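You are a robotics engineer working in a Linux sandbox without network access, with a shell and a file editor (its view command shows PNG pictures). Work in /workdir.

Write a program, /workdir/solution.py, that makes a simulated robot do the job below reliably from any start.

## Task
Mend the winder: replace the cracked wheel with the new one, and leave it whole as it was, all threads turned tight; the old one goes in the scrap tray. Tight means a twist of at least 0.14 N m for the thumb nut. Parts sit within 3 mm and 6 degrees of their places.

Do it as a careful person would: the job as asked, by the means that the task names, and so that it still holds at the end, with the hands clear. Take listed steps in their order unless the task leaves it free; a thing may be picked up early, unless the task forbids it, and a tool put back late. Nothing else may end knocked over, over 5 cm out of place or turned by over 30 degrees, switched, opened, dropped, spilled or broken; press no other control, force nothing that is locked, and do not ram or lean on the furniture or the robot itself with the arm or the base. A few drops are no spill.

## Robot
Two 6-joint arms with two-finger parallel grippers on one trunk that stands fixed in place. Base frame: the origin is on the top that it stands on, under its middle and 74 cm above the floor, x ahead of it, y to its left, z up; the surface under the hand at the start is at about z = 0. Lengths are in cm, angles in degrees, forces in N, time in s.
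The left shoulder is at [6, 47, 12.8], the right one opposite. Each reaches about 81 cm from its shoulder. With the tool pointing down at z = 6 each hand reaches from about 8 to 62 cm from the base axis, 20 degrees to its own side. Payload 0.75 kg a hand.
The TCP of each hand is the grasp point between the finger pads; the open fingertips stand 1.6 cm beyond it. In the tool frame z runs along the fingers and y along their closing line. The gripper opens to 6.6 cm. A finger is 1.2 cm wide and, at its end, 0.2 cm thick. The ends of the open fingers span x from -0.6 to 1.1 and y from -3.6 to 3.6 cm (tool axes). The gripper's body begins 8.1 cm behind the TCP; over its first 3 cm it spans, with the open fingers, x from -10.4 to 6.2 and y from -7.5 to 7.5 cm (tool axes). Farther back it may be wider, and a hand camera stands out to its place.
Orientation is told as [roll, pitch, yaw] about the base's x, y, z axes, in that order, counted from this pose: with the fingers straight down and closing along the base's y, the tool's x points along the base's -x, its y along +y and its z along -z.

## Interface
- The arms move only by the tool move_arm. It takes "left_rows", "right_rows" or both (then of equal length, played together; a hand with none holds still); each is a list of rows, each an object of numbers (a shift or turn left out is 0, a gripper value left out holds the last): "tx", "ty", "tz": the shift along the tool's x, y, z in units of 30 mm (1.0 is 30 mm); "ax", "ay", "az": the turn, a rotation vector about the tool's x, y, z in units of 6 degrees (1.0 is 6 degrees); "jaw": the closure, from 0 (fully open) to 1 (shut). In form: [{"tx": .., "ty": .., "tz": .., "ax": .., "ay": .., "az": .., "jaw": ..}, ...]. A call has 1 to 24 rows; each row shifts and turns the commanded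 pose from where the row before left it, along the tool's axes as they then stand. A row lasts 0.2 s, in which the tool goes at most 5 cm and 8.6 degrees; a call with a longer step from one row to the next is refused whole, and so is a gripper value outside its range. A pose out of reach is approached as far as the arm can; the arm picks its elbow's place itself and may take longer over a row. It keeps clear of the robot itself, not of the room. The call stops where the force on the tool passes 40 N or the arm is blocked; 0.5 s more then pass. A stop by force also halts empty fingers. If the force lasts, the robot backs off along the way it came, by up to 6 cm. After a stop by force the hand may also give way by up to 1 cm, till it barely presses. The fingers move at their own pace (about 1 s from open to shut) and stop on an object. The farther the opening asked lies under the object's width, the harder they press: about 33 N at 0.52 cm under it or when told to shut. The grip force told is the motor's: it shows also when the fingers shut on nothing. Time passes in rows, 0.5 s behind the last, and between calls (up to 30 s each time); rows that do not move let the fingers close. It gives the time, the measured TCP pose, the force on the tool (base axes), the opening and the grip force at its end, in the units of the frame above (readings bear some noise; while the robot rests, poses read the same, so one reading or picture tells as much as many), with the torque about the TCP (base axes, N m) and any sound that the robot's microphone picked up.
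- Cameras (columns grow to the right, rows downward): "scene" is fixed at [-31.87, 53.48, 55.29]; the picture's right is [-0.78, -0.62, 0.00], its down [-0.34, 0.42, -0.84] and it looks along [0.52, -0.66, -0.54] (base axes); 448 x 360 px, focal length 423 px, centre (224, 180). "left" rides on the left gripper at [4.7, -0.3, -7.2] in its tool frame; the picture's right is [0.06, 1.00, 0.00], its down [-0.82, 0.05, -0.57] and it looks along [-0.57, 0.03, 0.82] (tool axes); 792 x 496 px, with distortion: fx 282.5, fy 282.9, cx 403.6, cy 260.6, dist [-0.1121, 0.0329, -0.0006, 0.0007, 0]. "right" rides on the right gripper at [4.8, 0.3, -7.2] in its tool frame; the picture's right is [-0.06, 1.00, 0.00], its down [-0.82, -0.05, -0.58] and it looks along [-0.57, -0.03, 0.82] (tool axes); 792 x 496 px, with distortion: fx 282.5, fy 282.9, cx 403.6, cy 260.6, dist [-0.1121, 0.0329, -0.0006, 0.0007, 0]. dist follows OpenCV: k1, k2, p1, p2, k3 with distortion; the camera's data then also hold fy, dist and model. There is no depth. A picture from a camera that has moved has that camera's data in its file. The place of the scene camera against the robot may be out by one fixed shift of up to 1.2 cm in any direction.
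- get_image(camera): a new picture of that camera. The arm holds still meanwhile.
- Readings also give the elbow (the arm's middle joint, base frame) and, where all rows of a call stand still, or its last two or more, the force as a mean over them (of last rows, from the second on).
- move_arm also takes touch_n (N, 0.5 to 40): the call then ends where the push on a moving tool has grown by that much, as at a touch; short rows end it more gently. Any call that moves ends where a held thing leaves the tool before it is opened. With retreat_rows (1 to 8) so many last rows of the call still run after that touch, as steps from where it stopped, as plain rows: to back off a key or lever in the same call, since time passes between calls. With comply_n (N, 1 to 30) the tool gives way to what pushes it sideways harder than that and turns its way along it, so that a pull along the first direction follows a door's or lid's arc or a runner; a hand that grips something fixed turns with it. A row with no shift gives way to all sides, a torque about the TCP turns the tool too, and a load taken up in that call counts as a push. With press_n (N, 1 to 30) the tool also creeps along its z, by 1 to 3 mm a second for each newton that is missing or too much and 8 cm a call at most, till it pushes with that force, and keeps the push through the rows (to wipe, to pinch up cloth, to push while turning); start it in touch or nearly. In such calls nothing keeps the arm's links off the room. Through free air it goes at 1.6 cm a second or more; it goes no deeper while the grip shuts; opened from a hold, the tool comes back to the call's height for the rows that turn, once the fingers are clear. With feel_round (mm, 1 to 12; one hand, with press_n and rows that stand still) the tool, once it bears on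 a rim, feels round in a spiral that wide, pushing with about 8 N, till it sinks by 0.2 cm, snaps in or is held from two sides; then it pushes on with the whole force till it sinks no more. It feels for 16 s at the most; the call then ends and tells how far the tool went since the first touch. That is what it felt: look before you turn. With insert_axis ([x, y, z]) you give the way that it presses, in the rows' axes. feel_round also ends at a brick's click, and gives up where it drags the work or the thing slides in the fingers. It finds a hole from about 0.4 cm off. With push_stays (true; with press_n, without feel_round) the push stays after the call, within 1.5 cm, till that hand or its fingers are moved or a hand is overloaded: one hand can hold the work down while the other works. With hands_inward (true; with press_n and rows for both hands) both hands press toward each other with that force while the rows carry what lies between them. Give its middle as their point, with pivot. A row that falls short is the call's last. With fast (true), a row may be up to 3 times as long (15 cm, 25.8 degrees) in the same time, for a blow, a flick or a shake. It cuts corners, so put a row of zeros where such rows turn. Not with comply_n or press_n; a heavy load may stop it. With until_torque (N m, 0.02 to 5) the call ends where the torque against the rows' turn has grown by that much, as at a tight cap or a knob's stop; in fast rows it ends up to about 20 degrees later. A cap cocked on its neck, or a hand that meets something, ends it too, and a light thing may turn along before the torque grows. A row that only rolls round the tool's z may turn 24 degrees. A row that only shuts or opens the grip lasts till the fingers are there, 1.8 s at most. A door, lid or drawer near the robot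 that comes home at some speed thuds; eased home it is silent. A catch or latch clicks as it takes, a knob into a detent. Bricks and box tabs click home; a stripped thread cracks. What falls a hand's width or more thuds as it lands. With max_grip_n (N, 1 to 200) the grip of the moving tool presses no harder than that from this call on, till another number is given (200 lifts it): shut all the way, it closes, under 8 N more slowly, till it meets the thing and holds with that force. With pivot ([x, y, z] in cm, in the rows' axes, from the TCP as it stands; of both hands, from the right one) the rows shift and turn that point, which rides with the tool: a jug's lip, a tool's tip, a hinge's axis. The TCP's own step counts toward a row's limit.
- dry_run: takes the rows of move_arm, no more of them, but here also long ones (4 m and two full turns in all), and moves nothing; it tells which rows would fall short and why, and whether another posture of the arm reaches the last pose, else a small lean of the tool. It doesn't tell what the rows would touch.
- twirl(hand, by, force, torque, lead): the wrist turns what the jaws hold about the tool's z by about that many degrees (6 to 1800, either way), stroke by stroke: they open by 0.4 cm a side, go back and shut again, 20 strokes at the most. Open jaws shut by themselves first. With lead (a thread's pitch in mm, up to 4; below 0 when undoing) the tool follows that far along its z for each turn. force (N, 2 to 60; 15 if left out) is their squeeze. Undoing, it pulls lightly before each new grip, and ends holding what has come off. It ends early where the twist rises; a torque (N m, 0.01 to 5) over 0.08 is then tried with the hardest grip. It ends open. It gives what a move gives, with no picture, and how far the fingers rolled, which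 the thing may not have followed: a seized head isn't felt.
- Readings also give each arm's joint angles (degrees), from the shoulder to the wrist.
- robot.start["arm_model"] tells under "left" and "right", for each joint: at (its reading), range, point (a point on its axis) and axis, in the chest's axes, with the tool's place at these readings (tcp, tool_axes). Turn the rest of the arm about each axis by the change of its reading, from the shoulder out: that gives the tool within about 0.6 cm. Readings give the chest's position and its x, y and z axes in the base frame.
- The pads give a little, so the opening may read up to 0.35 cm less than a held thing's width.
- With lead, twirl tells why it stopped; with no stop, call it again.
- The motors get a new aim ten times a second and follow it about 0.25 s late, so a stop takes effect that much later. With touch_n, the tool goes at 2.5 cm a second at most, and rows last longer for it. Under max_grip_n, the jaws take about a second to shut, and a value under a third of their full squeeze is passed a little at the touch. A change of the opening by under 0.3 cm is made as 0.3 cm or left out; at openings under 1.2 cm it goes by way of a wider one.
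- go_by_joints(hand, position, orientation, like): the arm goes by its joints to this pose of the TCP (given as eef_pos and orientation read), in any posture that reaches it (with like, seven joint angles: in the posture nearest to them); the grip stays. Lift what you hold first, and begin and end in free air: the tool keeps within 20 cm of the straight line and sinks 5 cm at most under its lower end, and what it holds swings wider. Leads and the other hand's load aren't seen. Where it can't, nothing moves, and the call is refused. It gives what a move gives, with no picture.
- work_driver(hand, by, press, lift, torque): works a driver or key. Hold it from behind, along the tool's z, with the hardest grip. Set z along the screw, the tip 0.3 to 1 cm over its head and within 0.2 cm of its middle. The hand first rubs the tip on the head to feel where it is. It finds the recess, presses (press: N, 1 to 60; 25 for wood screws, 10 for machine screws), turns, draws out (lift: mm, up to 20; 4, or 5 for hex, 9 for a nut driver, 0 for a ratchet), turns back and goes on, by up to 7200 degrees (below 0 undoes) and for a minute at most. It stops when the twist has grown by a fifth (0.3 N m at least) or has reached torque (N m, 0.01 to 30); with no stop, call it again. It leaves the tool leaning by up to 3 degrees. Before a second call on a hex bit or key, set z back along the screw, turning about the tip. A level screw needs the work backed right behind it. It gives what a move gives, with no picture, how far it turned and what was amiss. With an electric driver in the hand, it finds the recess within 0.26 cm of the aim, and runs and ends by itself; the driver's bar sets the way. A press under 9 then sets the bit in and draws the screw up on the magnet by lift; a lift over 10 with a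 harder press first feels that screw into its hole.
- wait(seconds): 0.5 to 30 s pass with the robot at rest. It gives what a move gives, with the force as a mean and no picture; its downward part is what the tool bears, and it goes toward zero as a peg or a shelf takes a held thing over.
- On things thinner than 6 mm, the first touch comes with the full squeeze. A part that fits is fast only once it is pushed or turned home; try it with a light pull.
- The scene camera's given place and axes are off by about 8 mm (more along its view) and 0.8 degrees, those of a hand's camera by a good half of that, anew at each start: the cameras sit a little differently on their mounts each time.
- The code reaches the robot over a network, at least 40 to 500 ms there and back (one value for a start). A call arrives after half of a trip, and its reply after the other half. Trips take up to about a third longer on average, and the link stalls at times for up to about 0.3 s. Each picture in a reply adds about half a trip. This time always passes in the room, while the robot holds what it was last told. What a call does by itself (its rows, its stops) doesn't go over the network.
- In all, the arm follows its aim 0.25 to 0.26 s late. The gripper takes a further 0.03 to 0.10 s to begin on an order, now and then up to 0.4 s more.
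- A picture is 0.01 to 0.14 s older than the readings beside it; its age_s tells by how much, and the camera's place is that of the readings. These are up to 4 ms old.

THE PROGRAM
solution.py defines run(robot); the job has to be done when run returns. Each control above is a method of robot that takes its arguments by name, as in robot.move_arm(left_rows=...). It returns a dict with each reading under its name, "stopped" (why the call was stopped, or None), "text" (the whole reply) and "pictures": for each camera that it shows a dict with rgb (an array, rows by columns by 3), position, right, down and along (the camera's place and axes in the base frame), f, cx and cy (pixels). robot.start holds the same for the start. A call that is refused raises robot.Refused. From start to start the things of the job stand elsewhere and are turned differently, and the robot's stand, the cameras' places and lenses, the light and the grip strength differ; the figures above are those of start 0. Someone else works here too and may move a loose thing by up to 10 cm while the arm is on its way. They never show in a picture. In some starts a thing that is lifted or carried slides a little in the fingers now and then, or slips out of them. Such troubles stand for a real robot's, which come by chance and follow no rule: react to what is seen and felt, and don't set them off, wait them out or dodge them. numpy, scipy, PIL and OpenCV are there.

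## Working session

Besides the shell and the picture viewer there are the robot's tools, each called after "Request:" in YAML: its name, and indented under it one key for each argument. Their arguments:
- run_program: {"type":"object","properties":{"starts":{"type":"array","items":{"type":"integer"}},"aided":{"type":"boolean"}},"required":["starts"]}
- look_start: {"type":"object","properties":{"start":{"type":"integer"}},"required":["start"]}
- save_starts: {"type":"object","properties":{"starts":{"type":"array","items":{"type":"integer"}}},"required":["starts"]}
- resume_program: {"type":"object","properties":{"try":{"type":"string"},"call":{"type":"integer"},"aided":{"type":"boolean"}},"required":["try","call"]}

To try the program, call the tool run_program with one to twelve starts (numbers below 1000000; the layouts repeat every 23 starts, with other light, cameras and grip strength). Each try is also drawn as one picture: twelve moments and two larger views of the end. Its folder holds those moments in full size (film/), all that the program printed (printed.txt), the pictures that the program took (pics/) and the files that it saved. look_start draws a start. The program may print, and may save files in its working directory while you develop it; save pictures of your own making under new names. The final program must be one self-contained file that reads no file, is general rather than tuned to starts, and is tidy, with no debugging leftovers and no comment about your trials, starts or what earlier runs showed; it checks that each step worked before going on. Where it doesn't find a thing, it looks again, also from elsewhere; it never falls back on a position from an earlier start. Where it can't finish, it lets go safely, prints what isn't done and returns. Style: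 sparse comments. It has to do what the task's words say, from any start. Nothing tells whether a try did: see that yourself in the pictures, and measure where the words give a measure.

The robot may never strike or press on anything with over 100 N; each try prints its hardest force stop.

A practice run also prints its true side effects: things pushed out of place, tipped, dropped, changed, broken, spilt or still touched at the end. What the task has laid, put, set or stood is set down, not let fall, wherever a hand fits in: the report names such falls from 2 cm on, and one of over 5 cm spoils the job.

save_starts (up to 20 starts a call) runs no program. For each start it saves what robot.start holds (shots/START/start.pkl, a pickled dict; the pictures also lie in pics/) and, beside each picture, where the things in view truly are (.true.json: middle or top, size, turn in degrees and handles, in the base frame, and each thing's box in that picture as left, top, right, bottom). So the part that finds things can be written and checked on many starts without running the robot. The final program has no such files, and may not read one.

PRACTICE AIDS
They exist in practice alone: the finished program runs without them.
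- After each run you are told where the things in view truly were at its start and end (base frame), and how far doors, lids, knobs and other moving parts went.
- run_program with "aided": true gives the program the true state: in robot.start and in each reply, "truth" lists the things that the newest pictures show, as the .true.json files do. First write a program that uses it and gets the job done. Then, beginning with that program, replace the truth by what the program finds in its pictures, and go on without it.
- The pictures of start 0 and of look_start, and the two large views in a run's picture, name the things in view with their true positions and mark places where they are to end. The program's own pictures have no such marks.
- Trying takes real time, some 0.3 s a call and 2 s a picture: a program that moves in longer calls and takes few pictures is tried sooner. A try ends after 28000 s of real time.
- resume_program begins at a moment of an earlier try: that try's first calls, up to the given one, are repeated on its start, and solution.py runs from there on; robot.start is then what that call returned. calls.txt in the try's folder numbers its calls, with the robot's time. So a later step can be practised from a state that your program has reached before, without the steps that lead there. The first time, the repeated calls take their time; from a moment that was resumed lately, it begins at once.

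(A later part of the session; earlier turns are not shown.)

```bash
cd /workdir; cat src/e_site.py src/f_plan.py src/g_eyes.py
```

```text
# ---------------------------------------------------------------- the site

CELL = 0.5
TABLE = np.stack(np.meshgrid(np.arange(-4, 56, CELL), np.arange(-72, 72.1, CELL), [0.0], indexing='ij'), -1)[:, :, 0]
TENT = np.array([21.0, 9.65, 26.5])
BODY = np.array([*UNDERSIDE, *(UNDERSIDE - 4 * UP)] + [(x, y, -20) for x, y in circle(5, n=8)[0]])


class Site:
    """The winder's pose W, estimated together with both arms' joint offsets; the bare table; the leaflet."""

    def __init__(self, arms):
        self.arms, self.W, self.leaflet = arms, None, None
        self.cov = np.diag(np.r_[rad(np.tile([2, 2, 2, 3, 3, 4], 2)), 0, 0, 0] ** 2)
        self.last = {arm: arm.q for arm in arms}
        self.wood, self.bare, self.free = {}, np.zeros(TABLE.shape[:2], bool), np.zeros(TABLE.shape[:2])

    def loosen(self, shift, turn):
        self.cov[12:, 12:] += np.diag([shift, shift, rad(turn)]) ** 2

    def sensitivity(self, arm):
        H, k = np.zeros((6, 15)), 6 * self.arms.index(arm)
        H[:, k:k + 6] = swivel(arm.T[:3, 3] - self.W[:3, 3]) @ arm.chain(arm.q + arm.offset)[1]
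        H[[0, 1, 5], [12, 13, 14]] = -1
        return H

    def expect(self, arm):
        """Allow for what the joints' errors may have changed by; gives how far off the winder may then appear."""
        k = 6 * self.arms.index(arm) + np.arange(6)
        self.cov[k, k] += (rad(0.08) + abs(arm.q - self.last[arm]) * (0.015, 0.015, 0.015, 0.01, 0.01, 0.002)) ** 2
        self.last[arm] = arm.q
        self.loosen(0.02, 0.05)
        H = self.sensitivity(arm)
        return 4 * H @ self.cov @ H.T + spread((0.3, 0.3, 0.1), (0.3, 0.3, 1))

    def update(self, arm, fit):
        """Kalman step from a fit of the winder in this arm's newest picture."""
        seen, noise = inv(arm.T) @ fit.T, fit.cov + spread(0.005, 0.02)
        H, miss = self.sensitivity(arm), diff(fit.T, self.W)
        if miss @ np.linalg.solve(H @ self.cov @ H.T + noise, miss) > 40:
            self.loosen(norm(miss[:2]), deg(abs(miss[5])))
        total = np.zeros(15)
        for _ in range(3):
            H, miss = self.sensitivity(arm), diff(arm.T @ seen, self.W)
            gain = self.cov @ H.T @ inv(H @ self.cov @ H.T + noise)
            step = gain @ (miss + H @ total) - total
            total += step
            for k, each in enumerate(self.arms):
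                each.offset = each.offset + step[6 * k:6 * k + 6]
            self.W = nudge(self.W, np.array([step[12], step[13], 0, 0, 0, step[14]]))
        self.cov -= gain @ H @ self.cov

    def learn_wood(self, view):
        pts, out = rectangle(-6.5, 12.5, -6.6, 6.6, 1.4)
        ring = np.vstack([pts + 2 * out, pts + 3.5 * out])
        uv = view.project(apply(self.W, np.c_[ring, np.zeros(len(ring))]))
        self.wood[view.arm] = np.median(view.sample(view.tints()[0], uv[view.clear(uv)][None])[0], 0)

    def bare_pixels(self, view):
        chroma, sharpness = view.tints()
        bare = (norm(chroma - self.wood[view.arm], axis=2) < 0.115) & (sharpness < 0.027)
        return cv2.medianBlur(bare.astype(np.uint8), 5)

    def map_table(self, view, speck=1):
        """Enter the view in the map; new marks narrower than speck cells are taken for grain or shadow."""
        uv = view.project(TABLE)
        seen = view.clear(uv) & (norm(TABLE - view.C[:3, 3], axis=2) < 1.6 * view.C[2, 3])
        bare = view.sample(cv2.erode(self.bare_pixels(view), np.ones((3, 3))), uv) > 0
        solid = cv2.morphologyEx(np.uint8(seen & ~bare), cv2.MORPH_OPEN, np.ones((speck, speck))) > 0
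        self.bare[seen] = (bare | self.bare & ~solid)[seen]

    def chart(self, outlines):
        """Each cell's distance from the nearest thing on the map or in these outlines."""
        bare = self.bare.astype(np.uint8)
        for X in outlines + [apply(self.W, BASE.P)]:
            cv2.fillConvexPoly(bare, cv2.convexHull(np.int32((X - TABLE[0, 0])[:, 1::-1] / CELL + 0.5)), 0)
        self.free = cv2.distanceTransform(np.pad(bare, 1), cv2.DIST_L2, 5)[1:-1, 1:-1] * CELL

    def space(self, X):
        i, j = np.moveaxis((X - TABLE[0, 0])[..., :2] / CELL + 0.5, -1, 0).astype(int)
        return self.free[np.clip(i, 0, len(self.free) - 1), np.clip(j, 0, self.free.shape[1] - 1)]

    def find_walls(self):
        """A wall may stand where the bare table ends beside each arm."""
        for arm in self.arms:
            rows = (TABLE[:, 0, 0] > 19) & (TABLE[:, 0, 0] < 34)
            outer = self.bare[rows][:, ::arm.sign][:, TABLE[0, :, 1] >= 46]
            ends = 46 + CELL * np.cumprod(outer, 1).sum(1)
            arm.room = max(LEAST_ROOM, np.median(ends[ends > 48]) - 50.5 if (ends > 48).any() else 0)

    def find_leaflet(self, views):
        """The tent-folded leaflet, if it stands beyond the winder: there the bare table ends along its front's outline."""
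        along, up = np.linspace(-19, 19, 14), np.linspace(0.04, 0.4, 7)
        rings = [np.array([(x, -TENT[1] - 1.2 * d, -3.3 * min(d, 0)) for x in along]
                          + [(s * (TENT[0] + 1.2 * d), TENT[1] * (u - 1), TENT[2] * u) for s in (-1, 1) for u in up]) for d in (1.5, -0.7)]
        places = np.array([(x, y, 0) for x in np.arange(self.W[0, 3] + 16, 58) for y in np.arange(-20.0, 21)])
        masks, best = [self.bare_pixels(view) for view in views], 0.6
        for yaw in range(-114, -65, 3):
            agree, seen = np.zeros((2, len(places), len(rings[0])))
            for view, mask in zip(views, masks):
                outside, inside = (view.project(places[:, None] + apply(flat(yaw=yaw), ring)) for ring in rings)
                clear = view.clear(outside) & view.clear(inside)
                agree += clear & (view.sample(mask, outside) > view.sample(mask, inside))
                seen += clear
            score = np.minimum(*(agree[:, k].sum(1) / (seen[:, k].sum(1) + 2) for k in (slice(14), slice(14, None))))
            score += 0.2 * agree.sum(1) / (seen.sum(1) + 2)
            if score.max() > best:
                best, self.leaflet = score.max(), flat(*places[score.argmax()], yaw)
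        return best

    def clearance(self, poses, hull=FINGERTIPS):
        """The least distance of the gripper and the points hull from the leaflet, at these tool poses."""
        if self.leaflet is None:
            return np.inf
        x, y, z = np.vstack([apply(inv(self.leaflet) @ T, np.r_[BODY, hull]) for T in poses]).T
        gaps = np.array([abs(x) - TENT[0], 0.94 * (abs(y) - TENT[1] * (1 - z / TENT[2])), z - TENT[2]])
        return gaps.max(0).min()

    def off_winder(self, X):
        """Level distance of points from the winder's base."""
        x, y, _ = apply(inv(self.W), X).T
        return np.hypot(np.maximum(abs(x - 3) - 9.5, 0), np.maximum(abs(y) - 6.6, 0))

    def aloft(self, T, hull, least=0.0):
        """T, raised till the points hull (in the tool's frame) pass over the winder and the low things on the table."""
        X = apply(T, hull)
        height = 10.2 if self.W is None else np.interp(self.off_winder(X), (2, 7), (10.2, 5.8))
        return raised(T, max(least, (height - X[:, 2]).max()))

    def headroom(self, T):
        """How far the gripper's body is above the winder and the low things on the table."""
        X = apply(T, UNDERSIDE)
        return (X[:, 2] - np.where(self.off_winder(X) < 1.5, 7.2, np.where(self.space(X) < 1.5, 3.3, 0))).min()

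    def parking(self, arm, footprint, count=6):
        """Places for a thing on the bare table, each with a cost: near, roomy and easy to get to is best."""
        spots, axle = TABLE[::3, ::3].reshape(-1, 3), self.W[:3, 3]
        x, y = spots[:, 0] - 6, 47 - spots[:, 1] * arm.sign
        spots = spots[(self.space(spots) > 3) & (abs(np.hypot(x, y) - 37) < 15) & (y > 0) & (x > 4)]
        turns = [flat(yaw=yaw) for yaw in range(0, 360, 15)]
        room = np.array([self.space(spots[:, None] + apply(T, footprint)).min(1) for T in turns]).T
        way = axle + (spots - axle)[:, None] * np.linspace(0, 1, 12)[:, None]
        cost = norm(spots - axle, axis=1) * (0.15 + 0.1 * np.maximum(0, 4 - self.space(way)).mean(1))
        cost += np.maximum(0, 20 - 0.24 * spots[:, 1] * arm.sign - spots[:, 0])
        cost += [4 * max(0, 5 - self.clearance([hand(spot + UP * 2, 0)])) for spot in spots]
        cost = np.where(room > 1.2, cost[:, None] + 2 * np.maximum(0, 4 - room), np.inf)
        places = []
        for _ in range(count):
            if (cost < np.inf).any():
                k = cost.min(1).argmin()
                places += [(c, shifted(T, spots[k])) for c, T in zip(cost[k], turns) if c < np.inf]
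                cost[norm(spots - spots[k], axis=1) < 4] = np.inf
        return sorted(places, key=first)


# ---------------------------------------------------------------- planning

HOVER = 2.7
TIP = np.array([0.0, 0.0, 1.6])
LEANS = (0, 3, 6, 9, 12, 15, 18, 21, 25, -10, 29, 33, 37, 41, 45, -20, -30)
DETOURS = [np.zeros(3)] + [np.multiply(way, size) for size in (4, 8, 12) for way in ((-1, 1, 0), (1, 0, 0), (0.6, -0.6, -0.6), (0, -1, 0))]


class Miss(Exception):
    """A step has not worked."""


def ensure(ok, trouble):
    if not ok:
        raise Miss(trouble)


def spins(T):
    return [(0, T @ flat(yaw=yaw)) for yaw in range(0, 360, 10)]


def apart(A, B):
    return norm(A[:2, 3] - B[:2, 3])


class Handle:
    """Where a part can be taken: the fingertips go to point and close across width, at one of these turns.

    The hand comes from the part's top, or from its side if roll is 90 degrees either way.
    Held so, the part is set down tilted by slant.
    """

    def __init__(self, point, width, turns=range(0, 360, 20), pad=0.2, roll=0, slant=0):
        self.frame, self.width, self.turns = pose(rot((rad(roll), 0, 0)), point), width, turns
        self.pad, self.roll, self.slant = pad, roll, slant
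        self.gap = width + np.clip(0.42 * width, 1.1, 1.5)

    def grip(self, turn, lean):
        """Tool pose in the part's frame."""
        return self.frame @ hand((0, 0, 0), turn, lean) @ pose(p=-TIP - (self.pad, 0, 0))

    def fingers(self):
        """Points that fill the open fingers, in the tool's frame."""
        return np.array([(x, s * (self.gap / 2 + y), 1.6 - h) for h in range(4) for s in (-1, 1)
                         for x in np.linspace(-0.3 - 0.37 * h, 0.75 + 0.2 * h, 4) for y in np.linspace(-0.2, 0.45 + 0.45 * h, 4)])


class Part:
    """A loose thing. Its frame is on its axis at its underside; it looks the same after a turn by period.

    On the winder it goes on at the height entry, slides down to rest and ends at seat.
    Its first handle is the one to work with; the others serve to fetch it from an awkward place.
    """

    def __init__(self, name, faces, radius, period=0, handles=(), seat=0.0, rest=None, entry=AXLE_TOP):
        self.name, self.faces, self.shape, self.radius, self.period = name, faces, faces[0], radius, period
        self.seat, self.rest, self.entry = seat, rest or seat, entry
        self.handles, self.handle = handles, handles and handles[0]
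        self.T, self.seen, self.upside_down = None, False, False
        self.sidesteps = cycle([(0, 0), (5, 5), (0, 0), (5, -5)])

    def hull(self, hold):
        """The lowest points of the fingers and of the part in their hold, in the tool's frame."""
        return np.vstack([FINGERTIPS, apply(hold, self.shape.P[::5]), apply(hold, self.shape.P[::5] * (1, 1, 0))])

    def alike(self, T):
        return [(0, T)] if self.period else spins(T)

    def footprint(self):
        return np.r_[self.shape.P[::4], np.c_[circle(self.handles[0].gap / 2 + 0.5, n=8)[0], np.zeros(8)]]

    def resting(self, tilt, floor=0.0):
        """The part's pose when it is tilted by this rotation vector (degrees) and its lowest point is at the height floor."""
        R = rot(rad(tilt))
        return pose(R, UP * (floor - (np.r_[self.shape.P, self.shape.P * (1, 1, 0)] @ R[2]).min()))

    def attitudes(self, floor, tilts=(0,)):
        ways = np.c_[circle(1, n=12)[1], np.zeros(12)] if any(tilts) else [UP]
        return [flat(yaw=yaw) @ self.resting(way * tilt, floor)
                for tilt in tilts for way in ways for yaw in np.arange(0, self.period or 1, 7.5)]

    def sides(self, floor):
        return [flat(yaw=yaw) @ self.resting((tilt, 0, 0), floor) for tilt in (90, -90) for yaw in np.arange(0, 360, 5)]


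def blocked(solids, X, way):
    """Which points X meet one of the solids when they are shifted by way."""
    hit = np.zeros(len(X), bool)
    for shape, T in solids:
        hit |= shape.hides(apply(inv(T), X + way), apply(inv(T), X))
    return hit


def effort(site, arm, T, hull, margin=1.5, bound=np.inf):
    """How awkward it is to work at T and straight above it; infinite if the arm can't, or if it is beyond bound."""
    cost = 0.03 * abs(wrap(yaw_of(T @ pose(DOWN)))) + 0.15 * tilt_of(T @ pose(DOWN))
    cost += 8 * sum(apart(T, U) < 3 and norm(diff(T, U)[3:]) < rad(15) for U in arm.mishaps)
    if cost > bound:
        return np.inf
    top = site.aloft(T, hull, HOVER)
    room = min(site.clearance([T, top]), site.headroom(T) + 1)
    cost += 2 * max(0, arm.stretch(top) - 54) + 3 * max(0, 4 - room)
    return cost if cost < bound and room > 1.2 + 0.4 * margin and arm.reaches(T, margin) and arm.reaches(top, margin) else np.inf


def easiest(site, arm, part, G, places, margin=1.5, bound=np.inf):
    """The effort for the easiest of these places of the part in the grip G, and that place."""
    hull, best = part.hull(inv(G)), (np.inf, None)
    for cost, T in places:
        best = min(best, (cost + effort(site, arm, T @ G, hull, margin, min(bound, best[0]) - cost), T), key=first)
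    return best


def plan_grip(site, part, goals, solids, margin):
    """The arm and the grip that best take the part to one of goals(arm), with the fingers clear of the solids."""
    best, places, fingers = (np.inf, None, None), {arm: goals(arm) for arm in site.arms}, part.handle.fingers()
    for lean, turn in product(LEANS, part.handle.turns):
        G, sources = part.handle.grip(turn, lean), None
        for arm in site.arms:
            cost = max(0.2 * lean, -0.5 * lean) + 0.05 * abs(wrap(turn, 90))
            least = min(map(first, places[arm]), default=np.inf)
            if cost + least < best[0]:
                sources = sources or [(6 * blocked(solids, apply(U @ G, fingers), -9 * (U @ G)[:3, 2]).sum() ** 0.5, U)
                                      for _, U in part.alike(part.T)]
                there, source = easiest(site, arm, part, G, sources, margin, best[0] - cost - least)
                if there < np.inf:
                    cost += there + easiest(site, arm, part, G, places[arm], margin, best[0] - cost - there)[0]
                    best = min(best, (cost, arm, inv(part.T) @ source @ G), key=first)
    return best[1:]


def plan_strokes(site, nut):
    """The arm, lean and range of yaw that give the longest strokes on the nut."""
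    best, centre = (0, None), site.W[:3, 3] + UP * nut.seat
    for lean in (0, 6, 9, 12, 15, 18, 21):
        for arm in site.arms:
            G = nut.handle.grip(0, lean)
            if best[0] > 180:
                break
            yaws = -arm.sign * deg(arm.swing(flat(*centre) @ G)) + np.arange(-155, 156, 5)
            run = []
            for yaw in yaws:
                T = flat(*centre, yaw) @ G
                run = run[-56:] + [yaw] if effort(site, arm, T, nut.hull(inv(G))) < np.inf else []
                if len(run) > 6:
                    worth = run[-1] - run[0] - 3 * lean - 30 * max(0, arm.stretch(T) - 52)
                    best = max(best, (worth, arm, lean, run[0], run[-1]), key=first)
    ensure(best[1], 'no arm can turn the nut')
    return best[1:]


def plan_path(site, arm, start, goal):
    """Tool poses from start to goal that keep within reach and clear of the leaflet; else the best there are, slowly."""
    direct, hull = arm.route(start, goal, 3.5), arm.hull()
    wanted = min(3, site.clearance([start, goal], hull) - 0.5)

    def detour(by, step):
        via = shifted(direct[len(direct) // 2], by * (1, arm.sign, 1))
        poses = arm.route(start, via, step) + arm.route(via, goal, step) if by.any() else arm.route(start, goal, step)
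        return [site.aloft(T, hull) for T in poses]

    options = []
    for by in DETOURS:
        poses = detour(by, 3.5)
        fault = max(wanted - site.clearance(poses, hull), 0, *(arm.strain(T, 0.3) for T in poses[:-1]))
        if not fault:
            return poses
        options.append((fault, by))
    return detour(min(options, key=first)[1], 1.2)


def lookout(site, arm, point):
    """A tool pose from which the point is seen from well above, clear of the fingers."""
    for height, lean in ((24, 10), (24, 16), (24, 22), (19, 22), (19, 30), (16, 38), (22, 0), (18, -12)):
        T = hand((0, 0, height), 0, lean)
        eye, ray = apply(T, arm.mount[:3, 3]), T[:3, :3] @ (-0.17, 0, 0.98)
        spot = np.r_[point[:2], 0] - eye + ray * eye[2] / ray[2]
        for forward in (0, 4):
            U = shifted(T, spot + (forward, 0, 0))
            if arm.reaches(U, 1.5) and site.clearance([U]) > 2:
                return U
    return None


# ---------------------------------------------------------------- finding things

class Eyes:
    """Keeps track of the winder and the loose things. A mounted part's pose is kept in the winder's frame."""

    def __init__(self, site, things):
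        self.site, self.things, self.mounted = site, things, {}

    def where(self, part):
        return self.site.W @ self.mounted[part] if part in self.mounted else part.T

    def note(self, part, T):
        if tilt_of(T) < 3 + 14 / part.radius:
            top = UP * part.shape.P[:, 2].mean()
            T = flat(*apply(T, top) - top, yaw_of(T))
        local = inv(self.site.W) @ T
        part.T, part.seen = T, True
        self.mounted.pop(part, None)
        if norm(local[:2, 3]) < 0.7 and local[2, 3] > part.seat - 0.6:
            self.mounted[part] = local

    def cover(self, arm, but=None):
        """The things that may hide edges from this arm's camera."""
        return [(part.shape, self.where(part)) for part in self.mounted if part is not but] + arm.load()

    def winder(self, view):
        """Refit the winder in this picture, searching all of it if need be."""
        site, arm = self.site, view.arm
        fit = Fit() if site.W is None else best_fit(view, [BASE], [site.W], site.expect(arm), self.cover(arm))
        if fit.support < 0.6 or fit.merit < 14:
            whole = Shape((BASE, 0), *[(part.shape, T[2, 3]) for part, T in self.mounted.items()])
            guesses = candidates(view, BASE, (16, 0), 24, [flat(yaw=yaw) for yaw in range(0, 360, 6)], 0.6, 4)
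            cov = spread((2, 2, 0.01), (0.01, 0.01, 6)) + spread(1, 4, arm.T[:3, 3] - guesses[0][:3, 3])
            fit = best_fit(view, [whole], guesses, cov, arm.load())
            if fit.support < 0.6 or fit.count < 80:
                return False
            if site.W is None:
                site.W = flat(*fit.T[:2, 3], 0, yaw_of(fit.T))
                site.loosen(10, 20)
                site.expect(arm)
        site.update(arm, fit)
        view.C = arm.camera(view.q)
        return True

    def outlines(self, but=None):
        return [apply(part.T, part.shape.P) for part in self.things if part.seen and part is not but and part not in self.mounted]

    def solids(self, but):
        """Everything else whose place is known."""
        return [(BASE, self.site.W)] + [(part.shape, self.where(part)) for part in self.things if part.seen and part is not but]

    def plausible(self, view, part, fit, support=0.6):
        if part.handles and blocked(self.solids(part), apply(fit.T, part.shape.skin) - 0.5 * UP, 0.3 * UP).mean() > 0.4:
            return False
        return (fit.support > support and fit.count > 20 and -1.2 < fit.T[2, 3] < 9
                and not view.off_colour(fit.shape, fit.T, self.cover(view.arm, part)))

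    def refit(self, view, part):
        """Refit a thing near its last place."""
        cov = spread((0.08, 0.08, 0.4), (1.5, 1.5, 5)) if part in self.mounted else spread((1, 1, 0.6), (4, 4, 6))
        fit = best_fit(view, [part.shape] if part in self.mounted else part.faces, [self.where(part)], cov, self.cover(view.arm, part))
        if self.plausible(view, part, fit, 0.5 if part in self.mounted else 0.6):
            self.note(part, fit.T)
            return True
        return False

    def search(self, view, part, centre, radius, fallen=True):
        """Look for a thing within radius of centre: on the table, and if it may have fallen, higher up or aslant."""
        self.mounted.pop(part, None)
        top, axle = part.shape, self.site.W[:2, 3]
        rounds = [(top, centre, radius, part.attitudes(0.4))]
        if fallen and part.handles:
            rounds += [(top, axle, 1, part.attitudes(part.seat + 0.3))] + [(top, centre, 14, part.attitudes(z)) for z in (2.4, 4.4)]
            rounds += [(face, centre, 14, part.sides(0.4)) for face in part.faces if face.axis[1]]
            rounds += [(top, centre, 11, part.attitudes(z, (12, 25, 38, 50))) for z in (0.4, 2.4)]
        best = Fit()
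        for shape, middle, reach, attitudes in rounds:
            if best.support < 0.8:
                count = min(10, 4 + len(attitudes) // 12)
                for T in candidates(view, shape, middle, reach, attitudes, 0.2 + 0.045 * part.radius, count):
                    fit = best_fit(view, part.faces, [T], spread((1.5, 1.5, 0.9), 7), self.cover(view.arm))
                    if fit.merit > best.merit and fit.count > len(part.shape.P) / 4 and self.plausible(view, part, fit):
                        best = fit
        if best.merit:
            turn = 0 if part.T is None else yaw_of(inv(best.T) @ part.T)
            self.note(part, best.T @ flat(yaw=turn - wrap(turn, part.period) if part.period else turn))
        return best.merit > 0

    def map_table(self, view):
        """Bring the map up to date round the held part."""
        view = copy.copy(view)
        view.mask = view.mask.copy()
        outline = cv2.convexHull(view.project(apply(view.arm.T, view.arm.hull())).astype(np.int32))
        cv2.fillConvexPoly(view.mask, outline, 1)
        view.mask = cv2.dilate(view.mask, np.ones((21, 21), np.uint8))
        self.site.map_table(view, 5)
        self.site.chart(self.outlines())

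    def in_hand(self, view):
        """Refit the held part, which may have slid or swung between the fingers."""
        arm, view = view.arm, copy.copy(view)
        if arm.held.handle.roll:  # a finger hides it then
            return
        view.C, lever = arm.mount, TIP - 0.3 * UP - arm.hold[:3, 3]
        fit = best_fit(view, arm.held.faces, [arm.hold], spread((0.3, 0.06, 0.3), (1, 4, 1.5), lever))
        if fit.support < 0.7:
            guesses = [nudge(arm.hold, swivel(lever) @ (x, 0, z, 0, rad(swing), 0))
                       for x in (-0.4, 0, 0.4) for z in (-0.3, 0.3) for swing in (-16, 0, 16)]
            guesses += [T @ flat(yaw=yaw) for T in guesses[6:12] for yaw in (-26, -13, 13, 26) if arm.held.period]
            again = best_fit(view, arm.held.faces, guesses, spread((0.4, 0.1, 0.4), (3, 10, 4), lever))
            fit = again if again.merit > 1.15 * fit.merit else fit
        ensure(fit.support > 0.5, f'the {arm.held.name} is not seen in the hand')
        arm.hold, arm.held.upside_down = fit.T, fit.shape.upside_down
```

```bash
cd /workdir; sed -n 1,290p src/h_job.py
```

```text
# ---------------------------------------------------------------- the job

PITCH = 0.125
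SHORT_TURN = 30
SNUG, TIGHT = 0.06, 0.18
LIGHT_GRIP, CARRYING_GRIP, HARD_GRIP = 15, 25, 200
TIPPING = (44, -32)
TRIES = 7
LOOKOUTS = [(16, 0), (13, 22), (13, -22), (27, 33), (27, -33), (5, 28), (5, -28), (26, 12), (26, -12)]


class Job:
    def __init__(self, robot):
        self.robot = robot
        self.arms = [Arm(robot, 'left'), Arm(robot, 'right')]
        self.site = Site(self.arms)
        hub, knurl = Handle((0, 0, 2.1), 2.72, [0]), Handle((0, 0, 0.4), 2.72, [0], pad=0)
        boss = Handle((0, 0, 0.25), 2.53, [end + turn for end in (0, 180) for turn in (0, -12, 12, -24, 24)])
        knob = Handle((-5.34, 0, 1.9), 1.4)
        sides = [Handle((-5.39, 0.45 * s, 2.8), 1.6, (90, -90), roll=90 * s, slant=-30 * s) for s in (-1, 1)]
        sides += [Handle((0, -0.2 * s, 0.5), 1.0, (0, 180), roll=90 * s, slant=-90 * s) for s in (-1, 1)]
        plate = [Handle((0, 0, 0.2), 4.13, (90, -90))] + [Handle((0, y, 0.2), 5.0, (0, 180)) for y in (-3.9, 3.9)]
        self.nut = Part('thumb nut', [nut_shape(), nut_shape(0.3)], 1.4, 0, [knurl], 6.3, rest=7.0)
        self.crank = Part('crank', [crank_shape(), flank_shape()], 6.2, 360, [boss, knob] + sides, 5.3)
        self.bridge = Part('bearing bridge', [bridge_shape()], 6.7, 180, plate, 3.6, entry=5.3)
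        self.old = Part('cracked wheel', [wheel_shape(ANY, BRASS)], 4.2, 0, [hub], 1.8)
        self.new = Part('new wheel', [wheel_shape(DARK, STEEL)], 4.2, 0, [hub], 1.8)
        self.tray = Part('scrap tray', [tray_shape()], 8.8, 90)
        self.stack = [self.new, self.bridge, self.crank, self.nut]
        self.eyes = Eyes(self.site, [self.nut, self.crank, self.bridge, self.old, self.new, self.tray])
        for part in (self.old, self.bridge, self.crank, self.nut):
            self.eyes.mounted[part], part.seen = flat(z=part.seat), True
        self.busy, self.aside, self.tight, self.checked = None, set(), False, False

    # ---- moving about

    def go(self, arm, poses, **options):
        done = arm.follow(poses, **options)
        self.check_hold(arm)
        ensure(done, f'the {arm.side} arm was stopped: {arm.reply["stopped"] or "out of reach"}')

    def check_hold(self, arm):
        part = arm.held
        if part and (arm.opening < part.handle.width - 0.7 or arm.squeeze < 3):
            part.T, part.seen, arm.held = arm.T @ arm.hold, False, None
            raise Miss(f'the {part.name} slipped out')

    def rise(self, arm):
        top = self.site.aloft(arm.T, arm.hull())
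        if top[2, 3] > arm.T[2, 3] + 0.8:
            self.go(arm, arm.route(arm.T, top, 1.0 if arm.held else 1.5))

    def travel(self, arm, goal):
        """Go to goal, or to straight above it if it is low."""
        if self.busy not in (None, arm):
            self.rest(self.busy)
        self.busy = arm
        self.rise(arm)
        self.go(arm, plan_path(self.site, arm, arm.T, self.site.aloft(goal, arm.hull())))

    def rest(self, arm):
        self.travel(arm, hand((27, 35 * arm.sign, 24), 0, 10))
        self.busy = None

    def lower(self, arm, T, floor, newtons):
        """Go down toward T till the tool is borne. A touch above the height floor counts only if it stays."""
        for _ in range(5):
            before = arm.T[2, 3]
            done = arm.move(T, 0.4, free=False, touch_n=newtons)
            self.check_hold(arm)
            if done or arm.T[2, 3] < floor or arm.T[2, 3] > before - 0.2:
                break
        return not done

    # ---- looking

    def survey(self):
        site, views = self.site, []
        for arm in self.arms:
            calibrated = arm.calibrate(self.robot.start['pictures'][arm.side])
            self.rest(arm)
            if not calibrated:
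                arm.calibrate(self.robot.get_image(camera=arm.side)['pictures'][arm.side])
            views.append(arm.look())
        for arm in self.arms:
            self.travel(arm, hand((20, 20 * arm.sign, 25), 0, 22))
            views.append(arm.look())
            views.append(self.find_winder(arm))
        for view in views:
            view.C = view.arm.camera(view.q)
        for view in views[3::2]:
            site.learn_wood(view)
        for view in views[::-1]:
            site.map_table(view)
        site.find_walls()
        site.find_leaflet([views[k] for k in (0, 1, 2, 4)])
        for part in (self.new, self.tray):
            any(self.eyes.search(view, part, (14, 24 * view.arm.sign), 22, False) for view in views[2::2] + views[:2])
        site.chart(self.eyes.outlines())

    def find_winder(self, arm):
        x, y = (16, 2 * arm.sign) if self.site.W is None else self.site.W[:2, 3]
        for dx, dy in ((0, 0), (0, 8), (6, 4), (-4, 10), (8, 14)):
            T = lookout(self.site, arm, (x + dx, y + dy * arm.sign))
            if T is not None:
                self.travel(arm, T)
                view = arm.look()
                if self.eyes.winder(view):
                    return view
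        raise Miss('the winder is not found')

    def look_over(self, point):
        """Bring a camera over the point; gives its arm, or None if it can't get there."""
        arm = self.busy if self.busy and abs(point[1]) < 6 else self.arms[int(point[1] < 0)]
        T = lookout(self.site, arm, point)
        if T is not None:
            self.travel(arm, T)
            return arm
        return None

    def find(self, part):
        last = (16, 0) if part.T is None else tuple(part.T[:2, 3] + next(part.sidesteps))
        for point in sorted(LOOKOUTS + [last], key=lambda p: norm(np.subtract(p, last))):
            if arm := self.look_over(point):
                view = arm.look()
                if norm(point - self.site.W[:2, 3]) < 12:
                    self.eyes.winder(view)
                if self.eyes.search(view, part, point, 20):
                    return
        raise Miss(f'the {part.name} is not found')

    def watch(self, arm, at_work=True):
        """Measure the held part and the winder."""
        view = arm.look()
        if arm.held:
            self.eyes.in_hand(view)
        if not self.eyes.winder(view):
            self.find_winder(arm)
            ensure(not at_work, 'the winder was not where it had been')
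        return view

    def sight(self, arm, part):
        """Measure a thing's place; gives how far that is from where it was thought to be."""
        before = self.eyes.where(part)
        view = self.watch(arm) if part in self.eyes.mounted else arm.look()
        part.T = self.eyes.where(part)
        part.seen = self.eyes.refit(view, part) or self.eyes.search(view, part, part.T[:, 3], 12)
        ensure(part.seen, f'the {part.name} is not where it was')
        if part is self.crank and part not in self.eyes.mounted:
            part.upside_down |= tilt_of(part.T) < 60 and knob_is_under(view, part.T)
        return apart(before, part.T)

    # ---- picking and placing

    def parking(self, arm, part):
        self.site.chart(self.eyes.outlines(part))
        lie = part.resting((part.handle.slant, 0, 0))
        return [(cost, T @ lie) for cost, T in self.site.parking(arm, part.footprint())]

    def close_in(self, arm, part, G):
        """Bring the open fingers down round the part to the grip G; False if the part has moved."""
        over = shifted(G, HOVER * part.handle.frame[:3, 2])
        self.travel(arm, self.eyes.where(part) @ over)
        arm.jaws(part.handle.gap)
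        if self.sight(arm, part) > 1.5 or effort(self.site, arm, part.T @ G, part.hull(inv(G)), 0.5) == np.inf:
            return False
        self.go(arm, arm.route(arm.T, part.T @ over, 1.5))
        if self.sight(arm, part) > 1:
            return False
        T = part.T @ G
        arm.settle(part.T @ over, 0.1, 3)
        touched = self.lower(arm, T, T[2, 3] + 0.2, 10)
        short = arm.T[2, 3] - T[2, 3]
        ensure(short < 0.5, f'the fingers met something over the {part.name}')
        arm.settle(raised(T, max(short + 0.1, 0) if touched else 0), 0.1, 3)
        return True

    def shut(self, arm, part, newtons):
        arm.jaws(0, newtons)
        ensure(-0.45 < arm.opening - part.handle.width < 0.3, f'the fingers did not close on the {part.name}')

    def take(self, arm, part, gripped_at):
        hold = inv(gripped_at) @ self.eyes.where(part)
        arm.held, arm.hold = part, shifted(hold, (0, -apply(hold @ part.handle.frame, 0.4 * UP)[1], 0))
        self.eyes.mounted.pop(part, None)
        self.aside.discard(part)
        part.seen = False
        self.rise(arm)
        self.eyes.in_hand(arm.look())

    def choose_grip(self, part, goals):
        """An arm and a grip, and whether they suit one of goals(arm) or only a move to a better place."""
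        solids, part.T = [] if part in self.eyes.mounted else self.eyes.solids(part), self.eyes.where(part)
        roll = -90 * np.sign(part.T[2, 1]) if tilt_of(part.T) > 60 else 0
        options = [(part.handles[0], goals)] + [(handle, lambda arm: self.parking(arm, part)) for handle in part.handles]
        options = [option for option in options if option[0].roll == roll]
        if solids:
            mishaps = [T for arm in self.arms for T in arm.mishaps]
            options.sort(key=lambda option: sum(apart(T, part.T @ option[0].frame) < 2.5 for T in mishaps) // 2)
        for margin, (part.handle, places) in product((1.5, 0.6), options):
            arm, G = plan_grip(self.site, part, places, solids, margin)
            if arm:
                return arm, G, places is goals
        part.seen = False
        raise Miss(f'no arm can take the {part.name}')

    def pick(self, part, goals):
        for _ in range(5):
            arm, G, direct = self.choose_grip(part, goals)
            if not self.close_in(arm, part, G):
                continue
            if part is self.crank and part.upside_down:
                self.push_over(arm, part)
                continue
            self.shut(arm, part, CARRYING_GRIP)
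            self.take(arm, part, arm.T)
            if direct:
                return arm
            self.park(arm)
        raise Miss(f'the {part.name} could not be picked up')

    def push_over(self, arm, part):
        """With the fingers astride the crank, nudge it to and fro, so that it topples from its back onto its side."""
        across = arm.T[:3, 1] * (1, 1, 0)
        way = max((across, -across), key=lambda way: self.site.space(part.T[:3, 3] + 4 * way))
        for length in (4, -6):
            arm.move(shifted(arm.T, length * way), 0.5, free=False, touch_n=10)
        self.go(arm, arm.route(arm.T, raised(arm.T, 3.5), 1.0))
        part.upside_down = False
        self.find(part)

    def choose(self, arm, places):
        cost, place = easiest(self.site, arm, arm.held, inv(arm.hold), places, 0.5)
        ensure(cost < np.inf, f'the {arm.held.name} cannot be placed as it is held')
        return place

    def release(self, arm):
        part, T = arm.held, arm.T
        arm.jaws(part.handle.gap + 1)
        arm.held = None
        self.eyes.note(part, T @ arm.hold)
        arm.settle(raised(T, 0.2), 0.2, 2)
        self.go(arm, arm.route(arm.T, raised(T, 3.5), 1.0))
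        self.sight(arm, part)

    def set_down(self, arm, place):
        T = place @ inv(arm.hold)
        self.go(arm, arm.route(arm.T, raised(T, 4), 1.5))
        touched = self.lower(arm, raised(T, -1.5), T[2, 3] + 0.5, 6)
        ensure(touched and arm.T[2, 3] < T[2, 3] + 1.1, f'the {arm.held.name} found no clear place to lie on')
        self.release(arm)

    def carry(self, arm, place):
        self.travel(arm, place @ inv(arm.hold))
        view = arm.look()
        self.eyes.in_hand(view)
        self.eyes.map_table(view)

    def park(self, arm, places=None):
        part = arm.held
        for _ in range(4):
            place = self.choose(arm, places or self.parking(arm, part))
            self.carry(arm, place)
            if self.site.space(apply(place, part.footprint())).min() > 0.7:
                self.set_down(arm, self.choose(arm, [(0, place)]))
                return self.aside.add(part)
        raise Miss(f'there is no room for the {part.name}')

    def draw_near(self, arm, T):
        """Stop beside T, where the held part does not hide what lies under it."""
        way = (arm.T[:3, 3] - T[:3, 3]) * (0.3, 1, 0)
        if norm(way) > 4:
            self.travel(arm, shifted(self.site.aloft(T, arm.hull(), 8), way * 10 / norm(way)))

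    def tray_places(self, arm=None):
        return spins(flat(*self.tray.T[:2, 3], 0.4))

    def scrap(self, arm):
        for _ in range(3):
            self.draw_near(arm, self.choose(arm, self.tray_places()) @ inv(arm.hold))
            if self.sight(arm, self.tray) < 3:
                break
        place = self.choose(arm, self.tray_places())
        self.carry(arm, place)
        self.set_down(arm, place)

    def seats(self, part):
        return part.alike(self.site.W @ flat(z=part.rest))
```

```bash
cd /workdir; sed -n 290,560p src/h_job.py; cat dev/hook.py | head -120; cat dev/mk.sh
```

```text
        return part.alike(self.site.W @ flat(z=part.rest))

    def offer(self, arm, over):
        """Hold the part at the pose over, in the winder's frame."""
        for _ in range(4):
            arm.settle(self.site.W @ over @ inv(arm.hold), 0.06, 4, arm.hold[:3, 3])
            self.watch(arm)
            if apart(self.site.W @ over, arm.T @ arm.hold) < 0.09:
                break

    def mount(self, arm):
        """Lower the held part over the axle, and let go once it is seen to be down."""
        part, site = arm.held, self.site
        seat, above = inv(site.W) @ self.choose(arm, self.seats(part)), part.entry + 0.5 - part.rest
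        self.draw_near(arm, site.W @ seat @ inv(arm.hold))
        self.watch(arm, False)
        self.travel(arm, site.W @ seat @ inv(arm.hold))
        self.watch(arm)
        for aside in ((0, 0), (0, 0), (0.12, 0), (-0.06, 0.1), (-0.06, -0.1)):
            if effort(site, arm, site.W @ seat @ inv(arm.hold), arm.hull(), 0.1) == np.inf:
                seat = inv(site.W) @ self.choose(arm, self.seats(part))
            self.offer(arm, flat(*aside, above) @ seat)
            T = site.W @ flat(*aside) @ seat @ inv(arm.hold)
            self.lower(arm, raised(T, -0.8), T[2, 3] + 0.2, 7)
            self.eyes.in_hand(arm.look())
            if -0.45 < (arm.T @ arm.hold)[2, 3] - part.rest < 0.28:
                return self.release(arm)
            self.go(arm, arm.route(arm.T, raised(site.W @ seat @ inv(arm.hold), above), 0.5))
        raise Miss(f'the {part.name} does not go on')

    # ---- the nut

    def turn_over(self, arm):
        """Stand the held nut on its other face: tip it onto its side, take a new grip and tip it again."""
        nut, site = self.nut, self.site
        grips = [raised(nut.handle.grip(0, lean), 0.2) for lean in TIPPING]

        def easiest_place(places, margin):
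            cost, T = min(((cost + sum(effort(site, arm, T @ G, FINGERTIPS, margin) for G in grips), T) for cost, T in places),
                          key=first, default=(np.inf, None))
            ensure(cost < np.inf, 'there is no room to turn the nut over')
            return T

        self.park(arm, spins(easiest_place(site.parking(arm, nut.footprint(), 40), 2.5)))
        yaw = yaw_of(easiest_place(spins(flat(*nut.T[:2, 3])), 1))
        ensure(self.close_in(arm, nut, flat(yaw=yaw - yaw_of(nut.T)) @ grips[0]), 'the nut has moved')
        centre, nut.seen = apply(inv(arm.T), nut.T[:3, 3] + 0.75 * UP), False
        for regrip in (True, False):
            self.shut(arm, nut, CARRYING_GRIP)
            self.rock(arm, hand(apply(arm.T, centre) * (1, 1, 0) + 2.6 * UP, yaw, TIPPING[1]) @ pose(p=-centre))
            self.lower(arm, raised(arm.T, -2.4), arm.T[2, 3] - 0.9, 6)
            arm.jaws(nut.handle.gap + 1)
            if regrip:
                spot, centre = apply(arm.T, centre), 0.7 * TIP
                self.rock(arm, hand(spot, yaw, TIPPING[0]) @ pose(p=-centre))
        self.go(arm, arm.route(arm.T, raised(arm.T, 3.5), 1.0))

    def rock(self, arm, T):
        """Lean over to T on a small arc."""
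        start, end = raised(arm.T, 1.5), raised(T, 1)
        self.go(arm, arm.route(arm.T, start, 1.0) + arm.route(start, end, 1.0))
        arm.settle(end, 0.15, 3)
        arm.settle(T, 0.15, 3)

    def nut_height(self):
        return self.eyes.mounted[self.nut][2, 3] if self.nut in self.eyes.mounted else np.inf

    def nut_pose(self, yaw, lean):
        return flat(*self.site.W[:2, 3], self.nut_height(), yaw) @ self.nut.handle.grip(0, lean)

    def swing(self, arm, lean, goal, **options):
        """Turn the hand about the axle to the yaw goal; False if the nut's twist stopped it."""
        yaw = arm.heading(arm.T, arm.T[:3, :3])
        if lean:
            yaws = np.linspace(yaw, goal, int(abs(goal - yaw) / 7) + 2)[1:]
            done = arm.follow([self.nut_pose(yaw, lean) for yaw in yaws], free=arm.squeeze < 3, **options)
        else:
            done = arm.roll(goal - yaw, **options)
        ensure(done or 'torque' in str(arm.reply['stopped']), 'the hand was stopped at the nut')
        return done

    def stroke(self, arm, lean, start, end, newtons, **options):
        """Take a new grip on the nut at the yaw start and turn it to end; False if its twist stopped the hand."""
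        nut = self.nut
        arm.jaws(nut.handle.gap)
        self.swing(arm, lean, start)
        self.sight(arm, nut)
        ensure(nut in self.eyes.mounted, 'the nut is not on the axle')
        ensure(apart(arm.T, self.nut_pose(start, lean)) < 1, 'the hand has caught on something')
        arm.settle(self.nut_pose(start, lean), 0.08, 3)
        self.shut(arm, nut, newtons)
        done = self.swing(arm, lean, end, **options)
        ensure(arm.opening > nut.handle.width - 0.45, 'the fingers came off the nut')
        return done

    def reach_nut(self, arm, lean, yaw):
        ensure(self.close_in(arm, self.nut, inv(self.eyes.where(self.nut)) @ self.nut_pose(yaw, lean)), 'the nut has moved')

    def comes_up(self, arm, drag):
        """Pull lightly at the held nut; drag is the force that a free lift shows."""
        T = arm.T
        for newtons in (3.5, 5.5):
            arm.lift(0.8, free=False)
            if arm.force[2] < drag - newtons:
                arm.move(T, free=False)
                return False
        return True

    def unscrew(self):
        nut, self.tight = self.nut, False
        arm, lean, start, end = plan_strokes(self.site, nut)
        self.reach_nut(arm, lean, end)
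        arm.lift(0.8)
        drag, free = arm.force[2], False
        for _ in range(int(9 * 360 / (end - start)) + 12):
            if not free:
                self.stroke(arm, lean, start, start + SHORT_TURN, HARD_GRIP)
            free = self.stroke(arm, lean, start, end, LIGHT_GRIP, until_torque=SNUG)
            T, height = arm.T, self.nut_height() + PITCH * (end - start) / 360
            if free and height > nut.rest - 0.05 and self.comes_up(arm, drag):
                self.shut(arm, nut, CARRYING_GRIP)
                self.take(arm, nut, T)
                return arm
        raise Miss('the nut does not come off')

    def screw_on(self, nut):
        arm, lean, end, start = plan_strokes(self.site, nut)
        self.reach_nut(arm, lean, start)
        for _ in range(int(9 * 360 / (start - end)) + 12):
            if not (self.stroke(arm, lean, start, end, LIGHT_GRIP, until_torque=SNUG)
                    or self.stroke(arm, lean, start, start - SHORT_TURN, HARD_GRIP, until_torque=TIGHT)):
                break
        else:
            raise Miss('the nut does not get tight')
        binds = self.nut_height() > nut.seat + 0.4
        if not binds:
            # After a stop on torque the hand springs back a little, so the last stroke runs through.
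            self.tight = self.stroke(arm, lean, start, start - SHORT_TURN, HARD_GRIP)
        arm.jaws(nut.handle.gap)
        self.go(arm, arm.route(arm.T, raised(arm.T, 3.5), 1.0))
        if binds:
            print('The nut binds above its seat; taking it off again.')
            self.take_off(nut)

    # ---- the steps

    def scrapped(self, part):
        if part in self.eyes.mounted or not (part.seen and self.tray.seen):
            return False
        return abs(apply(inv(self.tray.T), part.T[:3, 3])).max() < 2.6

    def seated(self, part):
        if part not in self.eyes.mounted:
            return False
        T = self.eyes.mounted[part]
        if part is self.nut:
            return self.tight
        return norm(T[:3, 3] - UP * part.seat) < 0.3 and tilt_of(T) < 5 and not (part.period and abs(wrap(yaw_of(T), part.period)) > 5)

    def take_off(self, part):
        if part is self.nut and part in self.eyes.mounted:
            self.park(self.unscrew())
        else:
            self.park(self.pick(part, lambda arm: self.parking(arm, part)))

    def throw_out(self, part):
        self.scrap(self.pick(part, self.tray_places))

    def put_on(self, part):
        arm = self.pick(part, lambda arm: self.seats(part))
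        (self.turn_over if part.upside_down else self.mount)(arm)

    def inspect(self, part):
        """Look once more at what may have shifted since it was placed."""
        self.find_winder(self.busy)
        self.sight(self.busy, self.crank)
        if arm := self.look_over(self.tray.T[:2, 3]):
            self.sight(arm, self.tray)
            self.sight(arm, part)
        self.checked = True

    def let_go(self, arm):
        """Put the held part down on free table by feel alone."""
        part = arm.held
        for _, place in self.parking(arm, part):
            T = shifted(arm.T, place[:3, 3] - (arm.T @ arm.hold)[:3, 3])
            if effort(self.site, arm, raised(T, 1), arm.hull(), 0.2) < np.inf:
                self.travel(arm, T)
                break
        self.lower(arm, raised(arm.T, -apply(arm.T, arm.hull())[:, 2].min() - 1.5), 0, 6)
        part.T, arm.held = arm.T @ arm.hold, None

    def recover(self):
        """Back to empty hands, clear of everything."""
        for arm in self.arms:
            for put_down in (self.park, self.park, self.let_go, self.let_go):
                try:
                    if arm.held:
                        put_down(arm)
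                    if arm is self.busy:
                        arm.jaws(min(max(arm.opening + 1, 4.2), OPEN))
                        self.rise(arm)
                    break
                except (Miss, self.robot.Refused) as trouble:
                    print('While clearing up:', trouble)

    def next_step(self):
        """What is to be done next, and with which part; None once the job is done."""
        stack = self.stack
        for part in stack[::-1] + [self.old]:
            if not part.seen and part.T is not None:
                return self.find, part
        sound = 0 if self.old in self.eyes.mounted else [self.seated(part) for part in stack + [self.tray]].index(False)
        for part in stack[:sound:-1]:
            if part not in self.aside:
                return self.take_off, part
        for part in (self.tray, self.new):
            if not part.seen:
                return self.find, part
        if not self.scrapped(self.old):
            return self.throw_out, self.old
        if sound == len(stack):
            return None if self.checked else (self.inspect, self.old)
        part = stack[sound]
        return (self.screw_on if part is self.nut and self.nut_height() < part.rest + 0.4 else self.put_on), part

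    def undone(self):
        left = [f'the {part.name} is not {"tight" if part is self.nut else "in its place"}' for part in self.stack if not self.seated(part)]
        return left if self.scrapped(self.old) else left + ['the cracked wheel is not in the scrap tray']

    def mend(self):
        self.survey()
        tries = Counter()
        while step := self.next_step():
            (action, part), self.checked = step, False
            tries[step] += 1
            ensure(tries[step] <= TRIES, f'the {part.name} could not be brought to its place')
            try:
                action(part)
            except (Miss, self.robot.Refused) as trouble:
                print('Trying again:', trouble)
                self.busy.mishaps.append(self.busy.T)
                self.recover()
        self.rest(self.busy)


def run(robot):
    job = Job(robot)
    try:
        job.mend()
        print('The winder is mended and the cracked wheel is in the scrap tray.')
    except (Miss, robot.Refused) as trouble:
        job.recover()
        print(f'Stopped, since {trouble}. Not done:', '; '.join(job.undone()) or 'the last check')


# ---- dev hooks
import pickle as _pk, time as _time
_LOG = open('log.txt', 'w')
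np.set_printoptions(suppress=True, linewidth=220, precision=2)
def log(*a): print(*a, file=_LOG, flush=True)
_N = [0]; _TR = {}; _T = [0]; _DEPTH = [0]
def _ori(T): return Rotation.from_matrix(T[:3, :3] @ DOWN).as_euler('xyz', degrees=True).round(1)
def _po(T): return f"{T[:3, 3].round(2)} {Rotation.from_matrix(T[:3, :3]).as_euler('xyz', degrees=True).round(1)}"
def _notes(r): return [l for l in r['text'].split('\n') if l and not l.startswith(('left_', 'right_', 'chest', 't:')) and 'joints allow' not in l]
_read = Arm.read
def _rd(s, r):
    _read(s, r); _T[0] = r['t']
    log(f"      [{r['t']:.0f}] {s.side[0]}", s.T[:3, 3].round(2), _ori(s.T), 'F', s.force, 'Mz', s.torque[2], 'op', s.opening, s.squeeze, (r['stopped'] or '')[:70], *([n[:90] for n in _notes(r) if not r['stopped']] if r['t'] else []))
Arm.read = _rd
def _look(s):
    r = s.robot.get_image(camera=s.side); pic = r['pictures'][s.side]
    view = View(pic, s.T @ s.mount); mask_fingers(view, s.T, s.opening); _N[0] += 1; view.arm, view.q = s, s.q
    _TR.clear(); _TR.update({t['name']: t for t in r.get('truth') or [] if 'centre' in t})
    j = _JOB[0]
    _pk.dump(dict(pic=pic, T=s.T, mount=s.mount, opening=s.opening, q=s.q, offset=s.offset, side=s.side, truth=r.get('truth'), t=s.reply['t'],
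                  W=j.site.W, bare=j.site.bare, leaflet=j.site.leaflet, cov=j.site.cov, wood={a.side: w for a, w in j.site.wood.items()}, arms=[(a.q, a.offset, a.mount, a.room) for a in j.arms], seen=[p.name for p in j.eyes.things if p.seen], held=s.held and s.held.name, hold=s.hold, mounted={p.name: T for p, T in j.eyes.mounted.items()}, parts={p.name: p.T for p in j.eyes.things}), open(f'v{_N[0]:03d}.pkl', 'wb'))
    log('    look', _N[0], s.side); view.n = _N[0]
    return view
Arm.look = _look
_JOB = [None]; _init = Job.__init__
def _in(s, robot): _JOB[0] = s; _init(s, robot)
Job.__init__ = _in
_bf = best_fit; _LAST = [None]
def best_fit(*a, **k):
    f = _bf(*a, **k); _LAST[0] = f; _FITS.append(f'{f.support:.2f}/{f.count:.0f}'); return f
_FITS = []
def _true(name):
    t = _TR.get(name)
    if not t: return None
    if name == 'bobbin winder': return flat(*t['centre'][:2], 0, t['yaw']) @ flat(-3)
    T = flat(*t['centre'][:2], t['foot_top_z'][0], t['yaw'])
    return T @ flat(.55) if name == 'crank' else T
def _tr(name):
    T, W = _true(name), _true('bobbin winder')
    if T is None: return ''
    if W is not None and apart(T, W) < 3: T = inv(W) @ T; return f"TRUEw {T[:3, 3].round(2)} yaw {yaw_of(T):.0f} tilt {_TR[name]['tilt']}"
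    return f"TRUE {T[:3, 3].round(2)} yaw {yaw_of(T):.0f} tilt {_TR[name]['tilt']}"
def _rel(j, T):
    L = inv(j.site.W) @ T
    return 'w' + _po(L) if norm(L[:2, 3]) < 3 else _po(T)
def _wrap(cls, name, after=None, level=1):
    f = getattr(cls, name)
    def g(s, *a, **k):
        args = ' '.join(getattr(x, 'name', None) or getattr(x, 'side', None) or (f'{x:.1f}' if isinstance(x, (int, float)) else '') for x in a)
        if not after: log(' ' * level + f'{name.upper()} {args} t={_T[0]:.0f}')
        del _FITS[:]
        try: r = f(s, *a, **k)
        except Miss as e:
            if not hasattr(e, 'told'): e.told = 1; log('!! MISS in', name, ':', e, *_FITS)
            raise
        if after: log(' ' * level + name, args, *_FITS, after(s, r, *a))
        return r
    setattr(cls, name, g)
for _n in 'survey find find_winder take_off throw_out put_on screw_on inspect let_go recover'.split(): _wrap(Job, _n, level=0)
for _n in 'turn_over close_in take carry set_down mount offer release'.split(): _wrap(Job, _n)
_wrap(Job, 'stroke', lambda s, r, arm, lean, start, *a: f'done {r} turned {arm.heading(arm.T, arm.T[:3, :3]) - start:.0f} Mz {arm.torque[2]}', 2)
_wrap(Job, 'lower', lambda s, r, arm, T, *a: f'touched {r} dz {arm.T[2, 3] - T[2, 3]:.2f} ' + (_rel(s, arm.T @ arm.hold) if arm.held else ''), 2)
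_wrap(Eyes, 'winder', lambda s, r, v: f"{r} {s.site.W is not None and np.r_[s.site.W[:2, 3], yaw_of(s.site.W)].round(2)} {deg(v.arm.offset).round(1)} " + (f"TRUE {_true('bobbin winder')[:2, 3].round(2)} {_TR['bobbin winder']['yaw']}" if 'bobbin winder' in _TR else ''), 3)
for _n in ('refit', 'search'): _wrap(Eyes, _n, lambda s, r, v, p, *a: f"{r} {_rel(s, p.T) if r else ''} {_tr(p.name)}", 3)
_wrap(Eyes, 'in_hand', lambda s, r, v: f"hold {v.arm.hold[:3, 3].round(2)} {_ori(v.arm.hold)} at {_rel(s, v.arm.T @ v.arm.hold)} {_tr(v.arm.held.name)}", 3)
_pg, _ps = plan_grip, plan_strokes
def plan_grip(site, part, *a):
    T = part.T
    t = _time.process_time(); arm, G = _pg(site, part, *a); log('  plan', part.name, part.handle.frame[:3, 3], arm and (arm.side, _ori(T @ G)), f'{_time.process_time() - t:.1f}s'); return arm, G
def plan_strokes(site, nut):
    t = _time.process_time(); r = _ps(site, nut); log('  strokes', r[0].side, np.round(r[1:]), f'{_time.process_time() - t:.1f}s'); return r
_fl = Site.find_leaflet
def _fl2(s, views):
    r = _fl(s, views); log('  leaflet', round(r, 2), s.leaflet is not None and _po(s.leaflet), 'rooms', [float(a.room) for a in s.arms]); _pk.dump(s.bare, open('bare.pkl', 'wb'))
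Site.find_leaflet = _fl2
_wrap(Job, 'comes_up', lambda s, r, arm, drag: f'{r} drag {drag}', 2)
#!/bin/bash
cd /workdir; cat src/*.py dev/hook.py "$@" > solution.py; python -m py_compile solution.py
```

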